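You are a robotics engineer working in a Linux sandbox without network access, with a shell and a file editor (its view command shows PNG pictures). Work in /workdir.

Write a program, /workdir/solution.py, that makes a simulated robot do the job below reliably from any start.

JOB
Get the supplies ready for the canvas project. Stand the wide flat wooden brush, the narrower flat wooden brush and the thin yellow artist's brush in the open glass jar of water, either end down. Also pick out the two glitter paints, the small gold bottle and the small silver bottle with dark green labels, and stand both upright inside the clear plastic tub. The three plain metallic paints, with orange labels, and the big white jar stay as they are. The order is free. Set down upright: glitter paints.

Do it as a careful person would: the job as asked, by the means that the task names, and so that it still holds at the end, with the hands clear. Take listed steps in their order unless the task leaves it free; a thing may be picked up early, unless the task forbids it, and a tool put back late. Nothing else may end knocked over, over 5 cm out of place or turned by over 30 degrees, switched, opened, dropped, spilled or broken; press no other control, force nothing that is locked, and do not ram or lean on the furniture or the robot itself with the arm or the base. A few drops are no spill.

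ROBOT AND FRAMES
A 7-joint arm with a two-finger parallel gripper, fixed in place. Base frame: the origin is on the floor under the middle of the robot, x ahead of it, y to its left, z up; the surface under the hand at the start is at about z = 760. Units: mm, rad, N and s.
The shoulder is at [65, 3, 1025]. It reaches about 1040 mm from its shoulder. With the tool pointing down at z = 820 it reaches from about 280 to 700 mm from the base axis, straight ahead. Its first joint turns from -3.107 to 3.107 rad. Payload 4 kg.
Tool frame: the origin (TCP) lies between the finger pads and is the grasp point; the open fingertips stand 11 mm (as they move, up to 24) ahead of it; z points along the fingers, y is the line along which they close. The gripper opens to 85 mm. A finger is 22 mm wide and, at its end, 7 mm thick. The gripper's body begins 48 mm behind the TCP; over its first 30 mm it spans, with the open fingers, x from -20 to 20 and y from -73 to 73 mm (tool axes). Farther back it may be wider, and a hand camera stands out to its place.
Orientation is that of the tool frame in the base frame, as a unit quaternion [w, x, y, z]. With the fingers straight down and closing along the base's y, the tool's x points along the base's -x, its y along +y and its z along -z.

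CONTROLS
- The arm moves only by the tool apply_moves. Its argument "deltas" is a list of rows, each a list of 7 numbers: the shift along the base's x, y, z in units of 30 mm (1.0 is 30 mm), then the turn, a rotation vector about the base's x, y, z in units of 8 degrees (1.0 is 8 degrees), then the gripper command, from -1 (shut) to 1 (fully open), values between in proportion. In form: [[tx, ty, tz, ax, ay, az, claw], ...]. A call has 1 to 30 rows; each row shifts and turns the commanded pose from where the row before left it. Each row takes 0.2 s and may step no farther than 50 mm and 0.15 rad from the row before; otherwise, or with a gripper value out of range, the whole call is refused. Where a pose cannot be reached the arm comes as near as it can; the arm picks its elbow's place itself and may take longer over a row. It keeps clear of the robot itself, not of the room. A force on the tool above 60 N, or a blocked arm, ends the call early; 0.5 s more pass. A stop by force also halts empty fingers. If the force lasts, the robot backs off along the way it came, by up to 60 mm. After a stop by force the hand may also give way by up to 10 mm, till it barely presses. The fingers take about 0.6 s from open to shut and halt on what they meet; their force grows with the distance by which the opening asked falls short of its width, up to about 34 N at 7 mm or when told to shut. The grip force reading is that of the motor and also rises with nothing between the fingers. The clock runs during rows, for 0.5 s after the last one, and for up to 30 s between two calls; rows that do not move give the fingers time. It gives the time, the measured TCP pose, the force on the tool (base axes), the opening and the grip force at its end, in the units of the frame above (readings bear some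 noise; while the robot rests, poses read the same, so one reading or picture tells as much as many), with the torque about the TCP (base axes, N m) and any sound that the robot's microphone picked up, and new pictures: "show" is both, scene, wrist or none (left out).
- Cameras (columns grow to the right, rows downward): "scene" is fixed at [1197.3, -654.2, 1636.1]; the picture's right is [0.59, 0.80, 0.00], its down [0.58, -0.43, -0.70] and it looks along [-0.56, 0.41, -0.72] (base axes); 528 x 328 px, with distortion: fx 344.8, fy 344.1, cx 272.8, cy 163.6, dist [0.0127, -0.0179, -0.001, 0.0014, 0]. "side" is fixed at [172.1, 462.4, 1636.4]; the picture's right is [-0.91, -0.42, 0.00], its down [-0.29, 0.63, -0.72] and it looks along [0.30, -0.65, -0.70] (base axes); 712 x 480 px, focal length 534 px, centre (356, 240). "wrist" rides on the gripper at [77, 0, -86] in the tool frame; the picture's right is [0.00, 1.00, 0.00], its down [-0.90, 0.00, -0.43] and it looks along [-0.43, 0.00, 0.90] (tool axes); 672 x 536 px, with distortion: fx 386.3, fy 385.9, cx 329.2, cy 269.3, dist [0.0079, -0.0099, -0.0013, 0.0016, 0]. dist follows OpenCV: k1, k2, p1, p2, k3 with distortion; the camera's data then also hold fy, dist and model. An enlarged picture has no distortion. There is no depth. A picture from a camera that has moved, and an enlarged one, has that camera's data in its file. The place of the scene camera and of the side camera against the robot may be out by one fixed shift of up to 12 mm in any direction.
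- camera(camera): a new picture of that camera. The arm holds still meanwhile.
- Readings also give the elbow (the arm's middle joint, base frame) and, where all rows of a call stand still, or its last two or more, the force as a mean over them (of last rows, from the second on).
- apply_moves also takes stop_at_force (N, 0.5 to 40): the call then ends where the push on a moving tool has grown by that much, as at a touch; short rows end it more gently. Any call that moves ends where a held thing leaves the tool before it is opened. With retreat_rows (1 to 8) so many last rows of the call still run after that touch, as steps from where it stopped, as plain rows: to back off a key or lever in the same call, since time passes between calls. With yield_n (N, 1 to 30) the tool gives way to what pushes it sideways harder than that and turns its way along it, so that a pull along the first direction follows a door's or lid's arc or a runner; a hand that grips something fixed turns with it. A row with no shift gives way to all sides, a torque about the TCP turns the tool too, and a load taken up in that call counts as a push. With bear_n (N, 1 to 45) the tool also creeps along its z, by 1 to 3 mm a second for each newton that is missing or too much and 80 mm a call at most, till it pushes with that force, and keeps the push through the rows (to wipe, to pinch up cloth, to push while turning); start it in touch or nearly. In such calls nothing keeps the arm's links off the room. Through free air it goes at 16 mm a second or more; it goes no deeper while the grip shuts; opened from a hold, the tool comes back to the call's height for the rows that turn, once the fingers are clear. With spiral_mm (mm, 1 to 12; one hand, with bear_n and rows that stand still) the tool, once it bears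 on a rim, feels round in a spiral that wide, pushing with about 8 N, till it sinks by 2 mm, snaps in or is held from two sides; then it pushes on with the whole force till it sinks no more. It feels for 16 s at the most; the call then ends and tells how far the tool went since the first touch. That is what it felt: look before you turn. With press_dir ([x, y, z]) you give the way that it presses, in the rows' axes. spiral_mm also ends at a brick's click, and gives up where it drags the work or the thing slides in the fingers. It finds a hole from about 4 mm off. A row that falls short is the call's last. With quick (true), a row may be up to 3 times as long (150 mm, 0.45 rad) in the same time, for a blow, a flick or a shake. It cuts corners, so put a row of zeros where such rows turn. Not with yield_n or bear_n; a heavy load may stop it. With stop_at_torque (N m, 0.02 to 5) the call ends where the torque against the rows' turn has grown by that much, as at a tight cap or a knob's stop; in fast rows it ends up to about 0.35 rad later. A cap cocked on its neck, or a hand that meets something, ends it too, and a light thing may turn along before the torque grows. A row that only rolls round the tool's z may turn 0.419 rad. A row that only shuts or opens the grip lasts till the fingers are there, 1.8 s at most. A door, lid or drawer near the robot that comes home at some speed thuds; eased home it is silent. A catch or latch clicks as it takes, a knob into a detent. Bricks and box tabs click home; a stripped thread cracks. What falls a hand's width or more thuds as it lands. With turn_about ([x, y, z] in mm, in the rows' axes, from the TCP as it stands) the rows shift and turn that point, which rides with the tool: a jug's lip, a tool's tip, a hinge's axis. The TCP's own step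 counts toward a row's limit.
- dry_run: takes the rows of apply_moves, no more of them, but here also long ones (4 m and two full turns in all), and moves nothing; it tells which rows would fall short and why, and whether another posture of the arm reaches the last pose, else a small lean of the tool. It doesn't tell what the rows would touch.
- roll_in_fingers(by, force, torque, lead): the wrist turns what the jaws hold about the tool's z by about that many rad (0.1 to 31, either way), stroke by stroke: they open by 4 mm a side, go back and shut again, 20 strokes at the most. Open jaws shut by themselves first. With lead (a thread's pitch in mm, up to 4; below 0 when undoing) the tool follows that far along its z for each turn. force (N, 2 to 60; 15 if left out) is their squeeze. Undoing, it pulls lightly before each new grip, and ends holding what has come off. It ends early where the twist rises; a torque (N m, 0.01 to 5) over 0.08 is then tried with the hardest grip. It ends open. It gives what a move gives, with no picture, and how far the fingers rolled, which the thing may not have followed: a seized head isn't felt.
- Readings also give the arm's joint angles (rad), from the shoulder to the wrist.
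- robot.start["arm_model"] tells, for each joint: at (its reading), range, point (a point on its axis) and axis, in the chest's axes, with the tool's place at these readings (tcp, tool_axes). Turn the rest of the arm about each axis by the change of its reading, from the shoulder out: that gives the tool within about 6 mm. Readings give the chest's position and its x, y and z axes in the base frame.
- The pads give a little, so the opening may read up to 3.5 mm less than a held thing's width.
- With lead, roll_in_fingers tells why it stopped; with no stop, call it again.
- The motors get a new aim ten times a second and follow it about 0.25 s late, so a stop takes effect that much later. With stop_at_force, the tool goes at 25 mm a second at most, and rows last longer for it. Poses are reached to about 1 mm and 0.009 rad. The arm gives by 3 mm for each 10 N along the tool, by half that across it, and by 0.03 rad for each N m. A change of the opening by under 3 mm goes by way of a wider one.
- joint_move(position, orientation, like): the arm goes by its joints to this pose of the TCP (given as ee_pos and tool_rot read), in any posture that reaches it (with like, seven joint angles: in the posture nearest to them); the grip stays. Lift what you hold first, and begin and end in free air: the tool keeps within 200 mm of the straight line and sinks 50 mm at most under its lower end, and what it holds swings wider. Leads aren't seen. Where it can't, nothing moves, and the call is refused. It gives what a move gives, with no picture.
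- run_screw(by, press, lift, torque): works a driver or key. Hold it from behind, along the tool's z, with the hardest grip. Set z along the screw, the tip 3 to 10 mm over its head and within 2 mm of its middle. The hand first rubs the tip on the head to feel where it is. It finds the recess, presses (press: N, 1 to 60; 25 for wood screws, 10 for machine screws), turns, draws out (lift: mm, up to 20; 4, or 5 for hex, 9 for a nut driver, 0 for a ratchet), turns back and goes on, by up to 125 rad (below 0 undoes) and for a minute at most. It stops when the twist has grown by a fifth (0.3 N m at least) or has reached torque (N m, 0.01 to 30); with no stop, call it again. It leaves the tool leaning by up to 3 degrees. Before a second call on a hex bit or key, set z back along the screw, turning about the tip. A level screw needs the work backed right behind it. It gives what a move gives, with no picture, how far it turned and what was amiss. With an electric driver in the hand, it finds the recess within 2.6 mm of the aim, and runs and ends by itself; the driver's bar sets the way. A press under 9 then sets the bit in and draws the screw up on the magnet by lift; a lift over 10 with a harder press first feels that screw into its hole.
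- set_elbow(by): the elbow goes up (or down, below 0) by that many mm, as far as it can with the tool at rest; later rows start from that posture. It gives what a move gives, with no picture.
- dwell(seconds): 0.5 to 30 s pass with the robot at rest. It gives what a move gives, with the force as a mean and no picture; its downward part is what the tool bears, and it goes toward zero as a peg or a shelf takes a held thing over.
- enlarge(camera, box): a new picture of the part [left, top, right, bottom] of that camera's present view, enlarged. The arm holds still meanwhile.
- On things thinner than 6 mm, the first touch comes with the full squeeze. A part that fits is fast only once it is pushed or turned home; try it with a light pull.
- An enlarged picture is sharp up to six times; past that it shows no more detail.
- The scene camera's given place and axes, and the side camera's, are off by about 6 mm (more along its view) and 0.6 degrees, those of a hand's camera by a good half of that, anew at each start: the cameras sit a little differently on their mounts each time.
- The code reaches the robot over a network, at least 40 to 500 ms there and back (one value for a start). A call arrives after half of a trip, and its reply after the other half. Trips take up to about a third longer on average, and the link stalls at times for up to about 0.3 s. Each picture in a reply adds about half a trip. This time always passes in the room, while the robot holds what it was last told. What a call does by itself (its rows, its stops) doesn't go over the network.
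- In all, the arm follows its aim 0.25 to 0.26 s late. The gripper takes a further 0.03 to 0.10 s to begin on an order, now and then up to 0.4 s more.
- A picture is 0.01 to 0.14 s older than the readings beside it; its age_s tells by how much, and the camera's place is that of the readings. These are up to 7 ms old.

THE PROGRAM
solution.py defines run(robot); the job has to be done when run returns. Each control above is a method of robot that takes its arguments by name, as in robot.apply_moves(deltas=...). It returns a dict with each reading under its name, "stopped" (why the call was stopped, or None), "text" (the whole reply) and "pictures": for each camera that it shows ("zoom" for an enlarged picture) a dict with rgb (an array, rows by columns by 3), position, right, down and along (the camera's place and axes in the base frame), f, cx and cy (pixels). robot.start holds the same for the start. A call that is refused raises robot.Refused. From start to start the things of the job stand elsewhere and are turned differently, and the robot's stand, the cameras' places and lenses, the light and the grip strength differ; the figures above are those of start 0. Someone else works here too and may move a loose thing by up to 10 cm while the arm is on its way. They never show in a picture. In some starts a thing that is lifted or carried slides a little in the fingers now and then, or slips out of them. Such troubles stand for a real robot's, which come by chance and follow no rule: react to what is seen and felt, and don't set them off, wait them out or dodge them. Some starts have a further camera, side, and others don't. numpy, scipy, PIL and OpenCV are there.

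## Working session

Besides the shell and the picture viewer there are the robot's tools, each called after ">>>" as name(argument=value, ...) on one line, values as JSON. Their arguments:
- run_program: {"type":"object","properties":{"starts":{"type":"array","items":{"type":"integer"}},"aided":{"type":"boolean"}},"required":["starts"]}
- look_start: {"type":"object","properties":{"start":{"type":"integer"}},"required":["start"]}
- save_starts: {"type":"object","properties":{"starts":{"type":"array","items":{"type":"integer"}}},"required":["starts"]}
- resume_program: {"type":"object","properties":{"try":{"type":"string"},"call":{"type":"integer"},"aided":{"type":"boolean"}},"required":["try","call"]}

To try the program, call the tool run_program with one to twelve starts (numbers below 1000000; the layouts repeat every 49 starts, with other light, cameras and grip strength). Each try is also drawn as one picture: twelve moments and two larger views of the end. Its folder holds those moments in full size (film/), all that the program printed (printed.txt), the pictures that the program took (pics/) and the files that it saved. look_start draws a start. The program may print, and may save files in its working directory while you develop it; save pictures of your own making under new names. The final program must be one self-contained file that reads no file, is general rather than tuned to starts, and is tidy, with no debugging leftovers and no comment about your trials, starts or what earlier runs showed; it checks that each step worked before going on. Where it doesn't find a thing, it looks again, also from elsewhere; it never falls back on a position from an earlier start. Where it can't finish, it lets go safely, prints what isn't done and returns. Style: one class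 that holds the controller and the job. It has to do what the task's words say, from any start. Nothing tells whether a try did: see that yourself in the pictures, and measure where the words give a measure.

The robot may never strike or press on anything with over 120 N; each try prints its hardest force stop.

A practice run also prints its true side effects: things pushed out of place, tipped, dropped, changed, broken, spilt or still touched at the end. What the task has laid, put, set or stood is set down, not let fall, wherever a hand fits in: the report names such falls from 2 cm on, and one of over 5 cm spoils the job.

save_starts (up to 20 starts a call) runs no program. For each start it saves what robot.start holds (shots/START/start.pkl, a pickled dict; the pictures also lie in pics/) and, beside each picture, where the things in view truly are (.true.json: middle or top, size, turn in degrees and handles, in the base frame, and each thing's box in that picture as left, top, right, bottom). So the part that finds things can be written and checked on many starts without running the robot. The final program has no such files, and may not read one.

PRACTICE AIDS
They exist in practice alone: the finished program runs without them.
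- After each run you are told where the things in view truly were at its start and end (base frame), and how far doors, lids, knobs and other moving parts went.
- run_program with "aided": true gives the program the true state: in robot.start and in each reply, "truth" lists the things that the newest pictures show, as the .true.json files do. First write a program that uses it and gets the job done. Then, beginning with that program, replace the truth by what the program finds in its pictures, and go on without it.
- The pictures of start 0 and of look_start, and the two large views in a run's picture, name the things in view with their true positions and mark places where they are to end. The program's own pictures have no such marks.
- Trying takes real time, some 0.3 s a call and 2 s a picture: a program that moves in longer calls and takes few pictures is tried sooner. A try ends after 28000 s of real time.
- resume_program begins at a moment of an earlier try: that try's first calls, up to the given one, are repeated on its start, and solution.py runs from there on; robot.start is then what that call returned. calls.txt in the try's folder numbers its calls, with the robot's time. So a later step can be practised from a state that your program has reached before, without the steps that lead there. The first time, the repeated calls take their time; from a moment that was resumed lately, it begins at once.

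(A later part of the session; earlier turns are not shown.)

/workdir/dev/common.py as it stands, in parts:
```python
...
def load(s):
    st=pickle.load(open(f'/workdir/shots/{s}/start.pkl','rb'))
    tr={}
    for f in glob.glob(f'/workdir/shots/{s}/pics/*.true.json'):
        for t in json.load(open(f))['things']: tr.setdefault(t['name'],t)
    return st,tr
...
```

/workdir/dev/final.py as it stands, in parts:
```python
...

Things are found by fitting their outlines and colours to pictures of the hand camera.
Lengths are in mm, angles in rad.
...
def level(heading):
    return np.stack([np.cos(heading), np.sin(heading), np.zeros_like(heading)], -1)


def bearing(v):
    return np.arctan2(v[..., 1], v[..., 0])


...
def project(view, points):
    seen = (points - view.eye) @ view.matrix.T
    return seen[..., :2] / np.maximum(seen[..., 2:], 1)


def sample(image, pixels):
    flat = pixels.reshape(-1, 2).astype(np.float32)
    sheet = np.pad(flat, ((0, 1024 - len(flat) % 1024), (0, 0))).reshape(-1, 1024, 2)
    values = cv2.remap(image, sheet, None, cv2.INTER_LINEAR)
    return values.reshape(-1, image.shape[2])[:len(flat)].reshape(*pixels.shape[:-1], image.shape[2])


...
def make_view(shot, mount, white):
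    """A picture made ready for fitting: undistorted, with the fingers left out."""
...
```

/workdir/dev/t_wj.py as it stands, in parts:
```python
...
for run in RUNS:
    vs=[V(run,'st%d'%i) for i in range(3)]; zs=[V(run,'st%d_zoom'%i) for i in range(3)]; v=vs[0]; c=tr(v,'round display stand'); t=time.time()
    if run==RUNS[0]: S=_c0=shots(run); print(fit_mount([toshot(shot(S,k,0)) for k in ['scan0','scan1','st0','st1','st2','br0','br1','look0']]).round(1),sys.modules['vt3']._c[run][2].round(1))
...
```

View /workdir/dev/a.png

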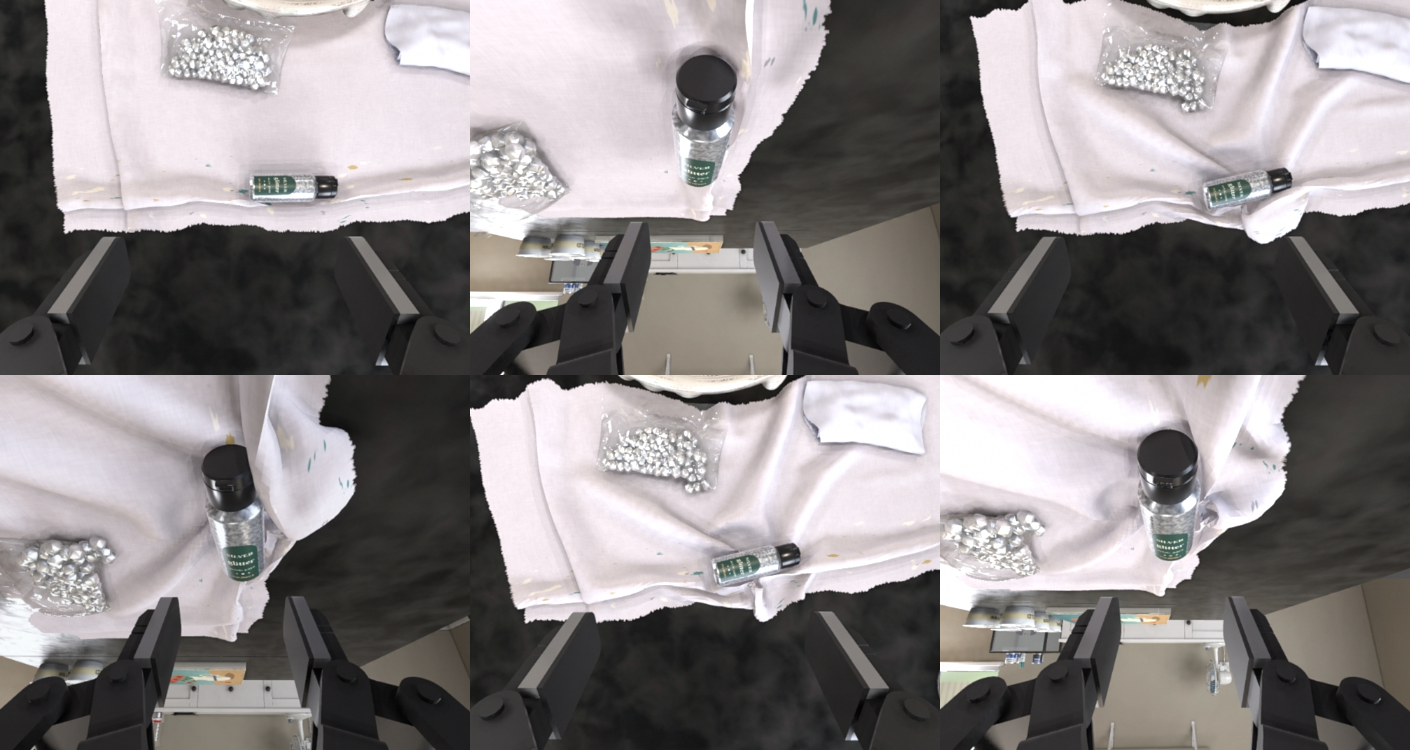

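```bash
cd /workdir/dev; cat > t_x.py <<'E'
from vt3 import *
import json
ims=[]
for k in range(30):
    d=f'/workdir/shots/{k}'; st=pickle.load(open(d+'/start.pkl','rb')); pic=st['pictures']['scene']
    T=[t for f in glob.glob(d+'/pics/*scene*.true.json') for t in (lambda j: j if isinstance(j,list) else j.get('things',j))(json.load(open(f)))]
    s=[t for t in T if 'display stand' in t['name']]
    if not s: continue
    c=np.array(s[0].get('centre') or s[0].get('middle'),float); c[2]=760
    v=make_view(dict(pic,hand=np.array([418,23,1099,0,0,0.]),width=85),np.zeros(6),np.full(3,200,np.float32))
    f=bearing(c); cl=c-235*level(f); mid=cl-235*level(f)
    # top view, stand's frame
    u,w=np.meshgrid(np.arange(450,-500,-3.5),np.arange(420,-330,-3.5)); P=mid+w[...,None]*level(f)+u[...,None]*level(f+np.pi/2)
    im=np.clip(255*(sample(v.rgb,project(v,P))/255)**.7,0,255).astype(np.uint8).copy()
    for side in (-270,-180,-90,0,90,180,270): cv2.circle(im,(int((450-side)/3.5),int(420/3.5)),2,(255,0,0),-1)
    cv2.putText(im,str(k),(3,14),0,.5,(255,255,0)); ims.append(im)
while len(ims)%6: ims.append(ims[0]*0)
cv2.imwrite('a.png',np.vstack([np.hstack(ims[i:i+6]) for i in range(0,len(ims),6)])[...,::-1])
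E
python3 t_x.py
```

```text
(no output)
```

```bash
cd /workdir && wc -l dev/final.py && grep -n "def \|^class " dev/final.py
```

```text
1202 dev/final.py
30:def unit(v):
34:def level(heading):
38:def bearing(v):
42:def apart(a, b):
46:def combinations(*ranges):
50:def make_pose(place, height, heading=0.0, pitch=UPRIGHT):
54:def shifted(pose, shift):
58:def end_for_end(pose):
62:def is_upright(pose):
66:def body_axes(pose):
75:def pose_from(place, axes):
81:def grid(centre, reach, step):
88:def turned(poses, headings):
96:def pose_in_hand(hold):
102:def hand_for(pose, hold):
109:def wrist_turn(hand):
114:def shoulder_to_wrist(hands):
118:def lifted(hand, by):
125:def raised(hand, height):
129:def drawn_in(hand):
134:def ease(hands):
145:def finger_tip(width):
149:def hand_blocks(width):
162:def clearance(hands, width, points):
174:def lowest_point(hands, width):
183:def stroke(corners, count):
187:    def trace(distances):
194:def section(count, span=180, boxy=False):
201:def ring(height, radius, count, span=180, boxy=False):
205:def lathe(profile, boxy=False, depth=np.inf):
213:def flanks(profile, count, height=0):
217:def patch(cue, weight, *ranges):
222:def make_shape(name, strokes, patches=(), is_round=True, **facts):
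229:def changed(record, **changes):
236:def flat_brush(name, head, seat):
253:def artist_brush():
294:def surfaces(things):
300:def camera_axes(picture):
304:def lens_matrix(picture):
308:def distortion(picture):
312:def mounted(shot, mount):
319:def fit_mount(shots):
335:    def misses(mount):
350:def cloth_white(rgb):
357:def project(view, points):
362:def sample(image, pixels):
369:def ramp(value, low, high):
373:def speckle(grey, size):
380:def colour_cues(rgb, white):
394:def make_view(shot, mount, white):
411:def in_sight(view, points):
422:def probe(view, image, points):
428:def edge_map(view, blur):
440:def match(shape, poses, views, blur=0.8):
466:def distinct(a, b, spacing):
470:def climb(shape, views, poses, spread, rounds, blur):
482:def locate(shape, views, starts, count=6, spacing=15, spread=(3, 3, 0, 0, 0, 0), rounds=12):
490:def locate_lying(shape, views, centre, reach):
509:def behind(views, white_jar, bottles=()):
515:def locate_bottles(views, stand, tub, white_jar):
527:def underside(bottle):
531:def settle(bottle, views, floor):
543:def read_label(bottle, views):
566:def best_grasp(poses, holds, demerits, openings, grip, obstacles, missed=(), floor=None):
597:def brush_grasp(shape, pose, obstacles, missed=()):
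605:def brush_press(pose, obstacles):
612:def bottle_grasp(pose, obstacles, missed=()):
620:def fits_tub(offset, lean):
625:def gap_round(bottle, obstacles):
630:def slant_of_lift(pose, grasp, obstacles):
632:    def room(slant):
641:def fallen_grasp(pose, obstacles, missed=()):
659:def astride(pose, obstacles):
668:def slide_for_room(pose, obstacles):
677:class SupplyJob:
680:    def __init__(self, robot):
691:    def read(self, reply):
696:    def rows(self, targets, step):
706:    def can_go(self, *targets):
709:    def check_held(self):
714:    def move(self, targets, step, **options):
727:    def go(self, *targets, step=35):
732:    def touch(self, *targets, step=3, force=2):
739:    def grip(self, opening):
743:    def swing(self, target):
759:    def arc_to(self, target):
765:    def rise(self, height):
772:    def fly(self, target, *then, height=CRUISE):
788:    def approach(self, target):
793:    def pick(self, shape, pose, grasp, allowed_short):
812:    def drag(self, fingers, way_out, shift):
821:    def release(self, way_out, margin):
826:    def set_aside(self, where_taken=False):
843:    def snap(self):
847:    def zoom(self, shot, target, half):
855:    def view(self, shot):
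858:    def look(self, target, back, side, height, turn=0.0, then=()):
875:    def scan(self, *shapes):
890:    def confirm(self, shape, pose, least_score):
901:    def look_round_stand(self, zoomed=False):
909:    def look_down(self, place):
912:    def survey(self):
924:    def search(self, place):
936:    def find_brush(self, shape):
951:    def drag_aside(self, shape, pose, obstacles):
960:    def pick_brush(self, shape, pose, grasp):
968:    def refit_hold(self, view):
981:    def over_jar(self, heading, offset, height):
986:    def sight_jar(self):
1007:    def put_in_jar(self):
1022:    def stand_brush(self, shape):
1041:    def read_stand(self):
1062:    def find_fallen(self, stand_views, white_jar, upright):
1064:        def views_at(place):
1082:    def pick_bottle(self, pose, grasp):
1089:    def slide_bottle(self, pose, obstacles):
1095:    def place_in_tub(self, tub, inside, obstacles):
1109:    def put_in_tub(self, tub, inside, obstacles):
1126:    def stand_glitter(self):
1162:    def get_clear(self):
1173:    def persist(self, tries, step, *arguments):
1189:    def run(self):
1201:def run(robot):
```

View /workdir/dev/a.png

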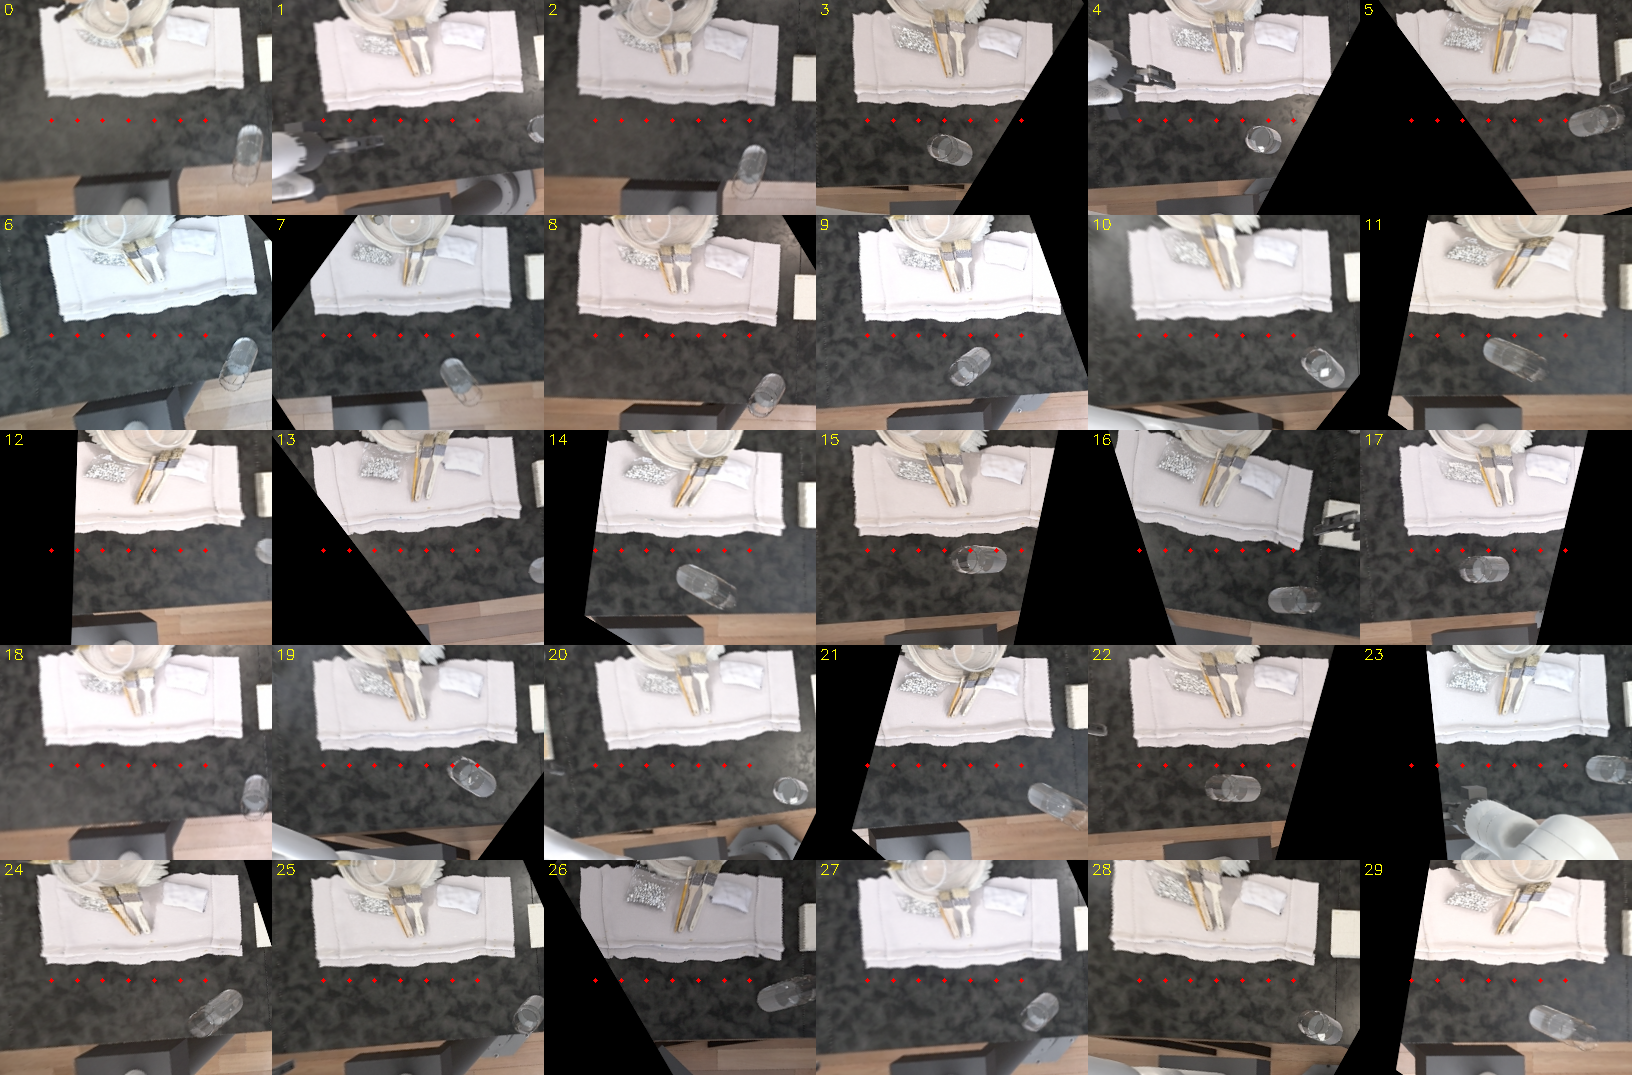

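```bash
cd /workdir && sed -n 1,300p dev/final.py
```

```text
"""Stand three brushes in the water jar and the two glitter paints in the clear tub.

Things are found by fitting their outlines and colours to pictures of the hand camera.
Lengths are in mm, angles in rad.
"""
import itertools
from types import SimpleNamespace

import cv2
import numpy as np
from scipy.optimize import least_squares
from scipy.spatial.transform import Rotation

rad = np.radians
UP = np.array([0.0, 0.0, 1.0])
UPRIGHT = -np.pi / 2
TABLE, STAND_FLOOR, TUB_FLOOR, JAR_FLOOR = 760.0, 821.0, 825.0, 765.0
CRUISE = 1080.0
SHOULDER = np.array([62.0, 0.0, 1025.0])
TOOL = np.diag([1.0, -1.0, -1.0])
LENS, LENS_TILT = np.array([77.0, 0.0, 86.0]), rad(25.4)
SEEN, WOOD, BRISTLE, ORANGE, BLACK, GLITTER = range(6)


# ---------------------------------------------------------------- geometry
# A pose is [x, y, z, heading, pitch, bank]; a positive pitch points down.
# A thing points from its foot to its top. The hand points from its fingers to its camera's
# side, so its fingers point straight down at pitch 0.

def unit(v):
    return v / np.linalg.norm(v, axis=-1, keepdims=True)


def level(heading):
    return np.stack([np.cos(heading), np.sin(heading), np.zeros_like(heading)], -1)


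def bearing(v):
    return np.arctan2(v[..., 1], v[..., 0])


def apart(a, b):
    return np.hypot(a[..., 0] - b[..., 0], a[..., 1] - b[..., 1])


def combinations(*ranges):
    return np.array(list(itertools.product(*ranges)), float)


def make_pose(place, height, heading=0.0, pitch=UPRIGHT):
    return np.array([place[0], place[1], height, heading, pitch, 0.0])


def shifted(pose, shift):
    return pose + np.r_[shift, 0, 0, 0]


def end_for_end(pose):
    return make_pose(pose, pose[2], pose[3] + np.pi, -pose[4])


def is_upright(pose):
    return pose[4] < rad(-70)


def body_axes(pose):
    """Rows: along the thing, across it to the left, and out of its face."""
    heading, pitch, bank = pose[..., 3], pose[..., 4, None], pose[..., 5, None]
    along = level(heading) * np.cos(pitch) - UP * np.sin(pitch)
    left = level(heading + np.pi / 2)
    left = left * np.cos(bank) + np.cross(along, left) * np.sin(bank)
    return np.stack([along, left, np.cross(along, left)], -2)


def pose_from(place, axes):
    angles = [bearing(axes[..., 0, :]), -np.arcsin(np.clip(axes[..., 0, 2], -1, 1)),
              np.arctan2(axes[..., 1, 2], axes[..., 2, 2])]
    return np.concatenate([place, np.stack(angles, -1)], -1)


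def grid(centre, reach, step):
    """Copies of a pose all over a level disc."""
    line = np.arange(-(reach // step), reach // step + 1) * step
    offsets = combinations(line, line, [0], [0], [0], [0])
    return centre + offsets[np.hypot(offsets[:, 0], offsets[:, 1]) <= reach]


def turned(poses, headings):
    return (poses[:, None] + headings[:, None] * np.eye(6)[3]).reshape(-1, 6)


# ---------------------------------------------------------------- arm and hand
# A hold is [how far above its middle a thing is gripped, how far the fingers lean to its top,
# how far its axis lies ahead of the tool's origin].

def pose_in_hand(hold):
    offset, lean, ahead = np.moveaxis(hold, -1, 0)
    zero = np.zeros_like(lean)
    return np.stack([-offset * np.cos(lean), zero, -offset * np.sin(lean) - ahead, zero, -lean, zero], -1)


def hand_for(pose, hold):
    """Where the hand is when a thing in this hold has this pose."""
    inner = pose_in_hand(hold)
    axes = body_axes(inner).swapaxes(-1, -2) @ body_axes(pose)
    return pose_from(pose[..., :3] - (inner[..., None, :3] @ axes)[..., 0, :], axes)


def wrist_turn(hand):
    """The hand's heading against its bearing, within the span that the wrist can sweep."""
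    return (hand[3] - bearing(hand) + rad(205)) % (2 * np.pi) - rad(205)


def shoulder_to_wrist(hands):
    return hands[..., :3] + 309.5 * body_axes(hands)[..., 2, :] - SHOULDER


def lifted(hand, by):
    """The hand higher up, drawn back toward the robot where the arm is too short for it otherwise."""
    wrist = shoulder_to_wrist(hand) + UP * by
    spare = np.sqrt(726 ** 2 - wrist[2] ** 2) - np.hypot(*wrist[:2])
    return shifted(hand, UP * by + min(0, spare) * level(bearing(wrist)))


def raised(hand, height):
    return lifted(hand, max(0, height - hand[2]))


def drawn_in(hand):
    """The hand pointing straight down near the robot, where the wrist can turn any way."""
    return make_pose(520 * level(bearing(hand)), CRUISE, hand[3], 0)


def ease(hands):
    """Above 0 where the elbow and the wrist stay well clear of their ends."""
    upper_arm, forearm = 421, 314
    face, wrist = body_axes(hands)[..., 2, :], shoulder_to_wrist(hands)
    span, line = np.linalg.norm(wrist, axis=-1), unit(wrist)
    rise = np.arccos(np.clip((upper_arm ** 2 + span ** 2 - forearm ** 2) / (2 * upper_arm * span), -1, 1))
    elbow = upper_arm * (np.cos(rise)[..., None] * line + np.sin(rise)[..., None] * unit(UP - line * line[..., 2:]))
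    bend = np.arccos(np.clip((unit(elbow - wrist) * face).sum(-1), -1, 1))
    return np.min([1.88 - bend, (715 - span) / 100, (span - 300) / 150], 0)


def finger_tip(width):
    return np.interp(width, [0, 20, 40, 60, 85], [24, 23.5, 22, 18.5, 11])


def hand_blocks(width):
    """The hand's left half as boxes: five for the finger, then palm, wrist and camera."""
    tip, y = finger_tip(width), width / 2
    return np.array([[(-11, 11), (y, y + 7), (-tip, 38 - tip)],
                     [(-7, 7), (y + 7, y + 13), (12 - tip, 38 - tip)],
                     [(-19, 19), (y + 4, y + 19), (38 - tip, 66 - tip)],
                     [(-13, 13), (y + 19, y + 34), (37 - tip, 66 - tip)],
                     [(-13, 13), (y + 30, y / 2 + 55), (52 - tip, 75)],
                     [(-20, 20), (0, 45), (48, 78)],
                     [(-42, 42), (0, 42), (78, 310)],
                     [(0, 92), (0, 46), (84, 150)]], np.float32)


def clearance(hands, width, points):
    """The gap between the points and the hand, with the space between its fingers, at each pose."""
    blocks = hand_blocks(width)
    points = points[points[:, 2] > hands[:, 2].min() - 60].astype(np.float32)
    gaps = []
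    for hand in hands.astype(np.float32):
        x, y, z = body_axes(hand).astype(np.float32) @ (points - hand[:3]).T
        gaps.append(min(np.max([back - x, x - front, abs(y) - side, low - z, z - high], 0).min(initial=50)
                        for (back, front), (_, side), (low, high) in blocks))
    return np.array(gaps)


def lowest_point(hands, width):
    corners = np.concatenate([combinations(x, [-y[1], y[1]], z) for x, y, z in hand_blocks(width)])
    return hands[:, 2] + (body_axes(hands)[..., 2] @ corners.T).min(1)


# ---------------------------------------------------------------- shapes
# A shape holds edge points with their tangents, spots with weights on the colour cues, and a shell
# of points. A profile lists (place along it, half width). A round shape turns its face to the camera.

def stroke(corners, count):
    corners = np.array(corners, float)
    run = np.r_[0, np.cumsum(np.linalg.norm(np.diff(corners, axis=0), axis=1))]

    def trace(distances):
        return np.column_stack([np.interp(distances, run, column) for column in corners.T])

    at = (np.arange(count) + 0.5) / count * run[-1]
    return trace(at), trace(at + 0.5) - trace(at - 0.5)


def section(count, span=180, boxy=False):
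    """Points round a unit circle, or round a square with rounded corners."""
    angles = rad(np.linspace(-span, span, count))
    points = np.c_[np.sin(angles), np.cos(angles)]
    return points / np.linalg.norm(points, 4, axis=1, keepdims=True) if boxy else points


def ring(height, radius, count, span=180, boxy=False):
    return stroke(np.c_[np.full(91, height), radius * section(91, span, boxy)], count)


def lathe(profile, boxy=False, depth=np.inf):
    """Points all over a turned body, some 5 mm apart; depth flattens it."""
    length = np.linalg.norm(np.diff(profile, axis=0), axis=1).sum()
    points = [(along, *(width * point)) for along, width in stroke(profile, int(length / 4))[0]
              for point in section(4 * int(2 + width / 3.5) + 1, boxy=boxy)[1:]]
    return np.clip(points, [-np.inf, -np.inf, -depth], [np.inf, np.inf, depth])


def flanks(profile, count, height=0):
    return [stroke([(s, side * w, height) for s, w in profile], count) for side in (1, -1)]


def patch(cue, weight, *ranges):
    spots = combinations(*ranges)
    return spots, np.tile(np.eye(6)[cue] * weight / len(spots), (len(spots), 1))


def make_shape(name, strokes, patches=(), is_round=True, **facts):
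    edges, tangents = map(np.concatenate, zip(*strokes))
    spots, weights = map(np.concatenate, zip(*patches or [patch(SEEN, 0, [0], [0], [0])]))
    return SimpleNamespace(name=name, edges=edges, tangents=tangents, spots=spots, weights=weights,
                           is_round=is_round, **facts)


def changed(record, **changes):
    return SimpleNamespace(**{**vars(record), **changes})


BRUSH_RESTS = [(767, 0), (786, 13), (804, 26), (800, -26), (828, 0)]


def flat_brush(name, head, seat):
    """A wooden brush whose head is 2 * head wide; its foot is to stand seat mm off the jar's middle."""
    handle = [(97, 0), (96.5, 2.5), (95, 5.5), (91, 8.2), (84, 9.8), (64, 10.8), (44, 10.3), (24, 8.8),
              (4, 7.8), (-6, 8.8), (-14, 5.5 + 0.31 * head), (-24, head - 0.6), (-32, head - 0.4)]
    tuft = [(-32, head), (-63, head), (-97, head + 0.7)]
    bands = [stroke([(s, -head, 3), (s, head, 3)], 8) for s in (-32, -63)]
    across = np.linspace(-head + 3, head - 3, 4)
    patches = [patch(WOOD, 0.4, np.linspace(-20, 80, 9), [-5, 5], [3]),
               patch(WOOD, -0.25, [-41, -54], across, [3]),
               patch(BRISTLE, 0.35, [-71, -87], across, [3]),
               patch(BRISTLE, -0.2, [-71, -87], [-head - 4, head + 4], [0]),
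               patch(WOOD, -0.15, [0, 20, 40], [-13.5, 13.5], [0])]
    return make_shape(name, flanks(handle, 30, 2) + flanks(tuft, 14, 2) + bands, patches, False,
                      shell=lathe(handle + tuft, depth=3), half=97, rests=BRUSH_RESTS, step=4.5, seat=seat,
                      marks=[(0, WOOD), (-80, BRISTLE), (65, WOOD)], grip=21, openings=(32, 28))


def artist_brush():
    handle, tuft = [(90, 1.6), (50, 3.0), (0, 3.9), (-44, 3.9)], [(-47, 3.6), (-90, 4.0)]
    strokes = flanks(handle, 24) + flanks(tuft, 6) + [stroke([(-44, -3, 2), (-44, 3, 2)], 3)]
    patches = [patch(ORANGE, 0.8, np.linspace(-41, 85, 22), [0], [1.5]),
               patch(ORANGE, -0.3, np.linspace(-35, 75, 8), [-7, 7], [0]),
               patch(ORANGE, -0.9, [-60, -54, -48, 93, 97, 102], [0], [0])]
    return make_shape("yellow brush", strokes, patches, shell=lathe(handle + tuft), half=90,
                      rests=BRUSH_RESTS, step=2.5, seat=24, marks=[(0, ORANGE), (50, ORANGE)], grip=6, openings=(22, 15))


BRUSHES = [flat_brush("wide brush", 22.8, 12), flat_brush("narrow brush", 16.0, 20), artist_brush()]
BOTTLE = make_shape("paint bottle",
                    [ring(50, 13.7, 20), ring(29, 13.5, 6, 60), ring(-50, 17, 6, 60)]
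                    + flanks([(31, 14), (48, 14)], 3) + flanks([(-45, 17.5), (20, 17.5)], 8),
                    [patch(BLACK, 0.6, [34, 39, 44], [-6, 0, 6], [13]),
                     patch(BLACK, -0.6, [6, 13, 20], [-7, 0, 7], [16.5])],
                    shell=lathe([(-50, 17.5), (22, 17.5), (29, 14), (50, 14), (50, 0)]), half=50)
FALLEN = make_shape("fallen paint bottle",
                    [ring(50, 13.7, 6, 90), ring(28, 13.5, 6, 70), ring(-50, 17, 10, 90)]
                    + flanks([(31, 14), (48, 14)], 4) + flanks([(-47, 17.5), (18, 17.5), (25, 14)], 12),
                    [patch(BLACK, 0.25, [33, 39, 45], [-7, 0, 7], [12]),
                     patch(GLITTER, -0.15, [36, 42], [-5, 0, 5], [13]),
                     patch(GLITTER, 0.4, np.linspace(-42, 18, 7), [-9, 0, 9], [16]),
                     patch(GLITTER, -0.2, np.linspace(-42, 18, 5), [-26, 26], [0]),
                     patch(GLITTER, -0.15, [-64], [-9, 0, 9], [0])],
                    shell=BOTTLE.shell, half=50, step=5, marks=[(0, GLITTER), (40, BLACK), (-25, GLITTER)],
                    rests=[(778, 0), (798, 0), (840, 0), (852, -17), (863, -40), (872, -72)])
FALLEN_OUTLINE = changed(FALLEN, weights=0 * FALLEN.weights)
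CAP = make_shape("bottle cap", [ring(50, 13.7, 24), ring(29, 13.7, 8, 70), ring(18, 17.5, 8, 80)],
                 [patch(BLACK, 0.5, [35, 40, 45], [-6, 0, 6], [13]), patch(BLACK, 0.3, [50], [-10, 10], [-5, 5]),
                  patch(BLACK, -0.4, [10, 18], [-7, 0, 7], [16.5])])
STAND = make_shape("stand", [ring(4, 173.5, 72), ring(6, 154, 24)], shell=lathe([(6, 158), (7, 174), (-60, 174)]))
JAR = make_shape("water jar", [ring(113, 39, 32), ring(90, 43, 24), ring(57, 42.5, 20), ring(10, 44.5, 20)],
                 shell=lathe([(0, 45), (115, 45), (190, 58)]))
TUB = make_shape("tub", [ring(65, 69.5, 32), ring(65, 64.5, 32), ring(53, 61, 24), ring(6, 54, 16), ring(2, 49, 16)],
                 shell=lathe([(4, 51), (66, 64), (66, 70), (50, 70), (0, 58)]))
WHITE_JAR = make_shape("white jar", [ring(130, 47, 64), ring(95, 53, 32, boxy=True), ring(2, 52, 32, boxy=True)],
                       [patch(WOOD, 0.3, [130], [-25, 0, 25], [-25, 0, 25])], False,
                       shell=np.r_[lathe([(0, 53.5), (95, 53.5), (104, 46)], True), lathe([(108, 48), (131, 48), (131, 0)])])


def surfaces(things):
    return np.concatenate([pose[:3] + shape.shell @ body_axes(pose) for shape, pose in things])


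# ---------------------------------------------------------------- pictures

def camera_axes(picture):
```

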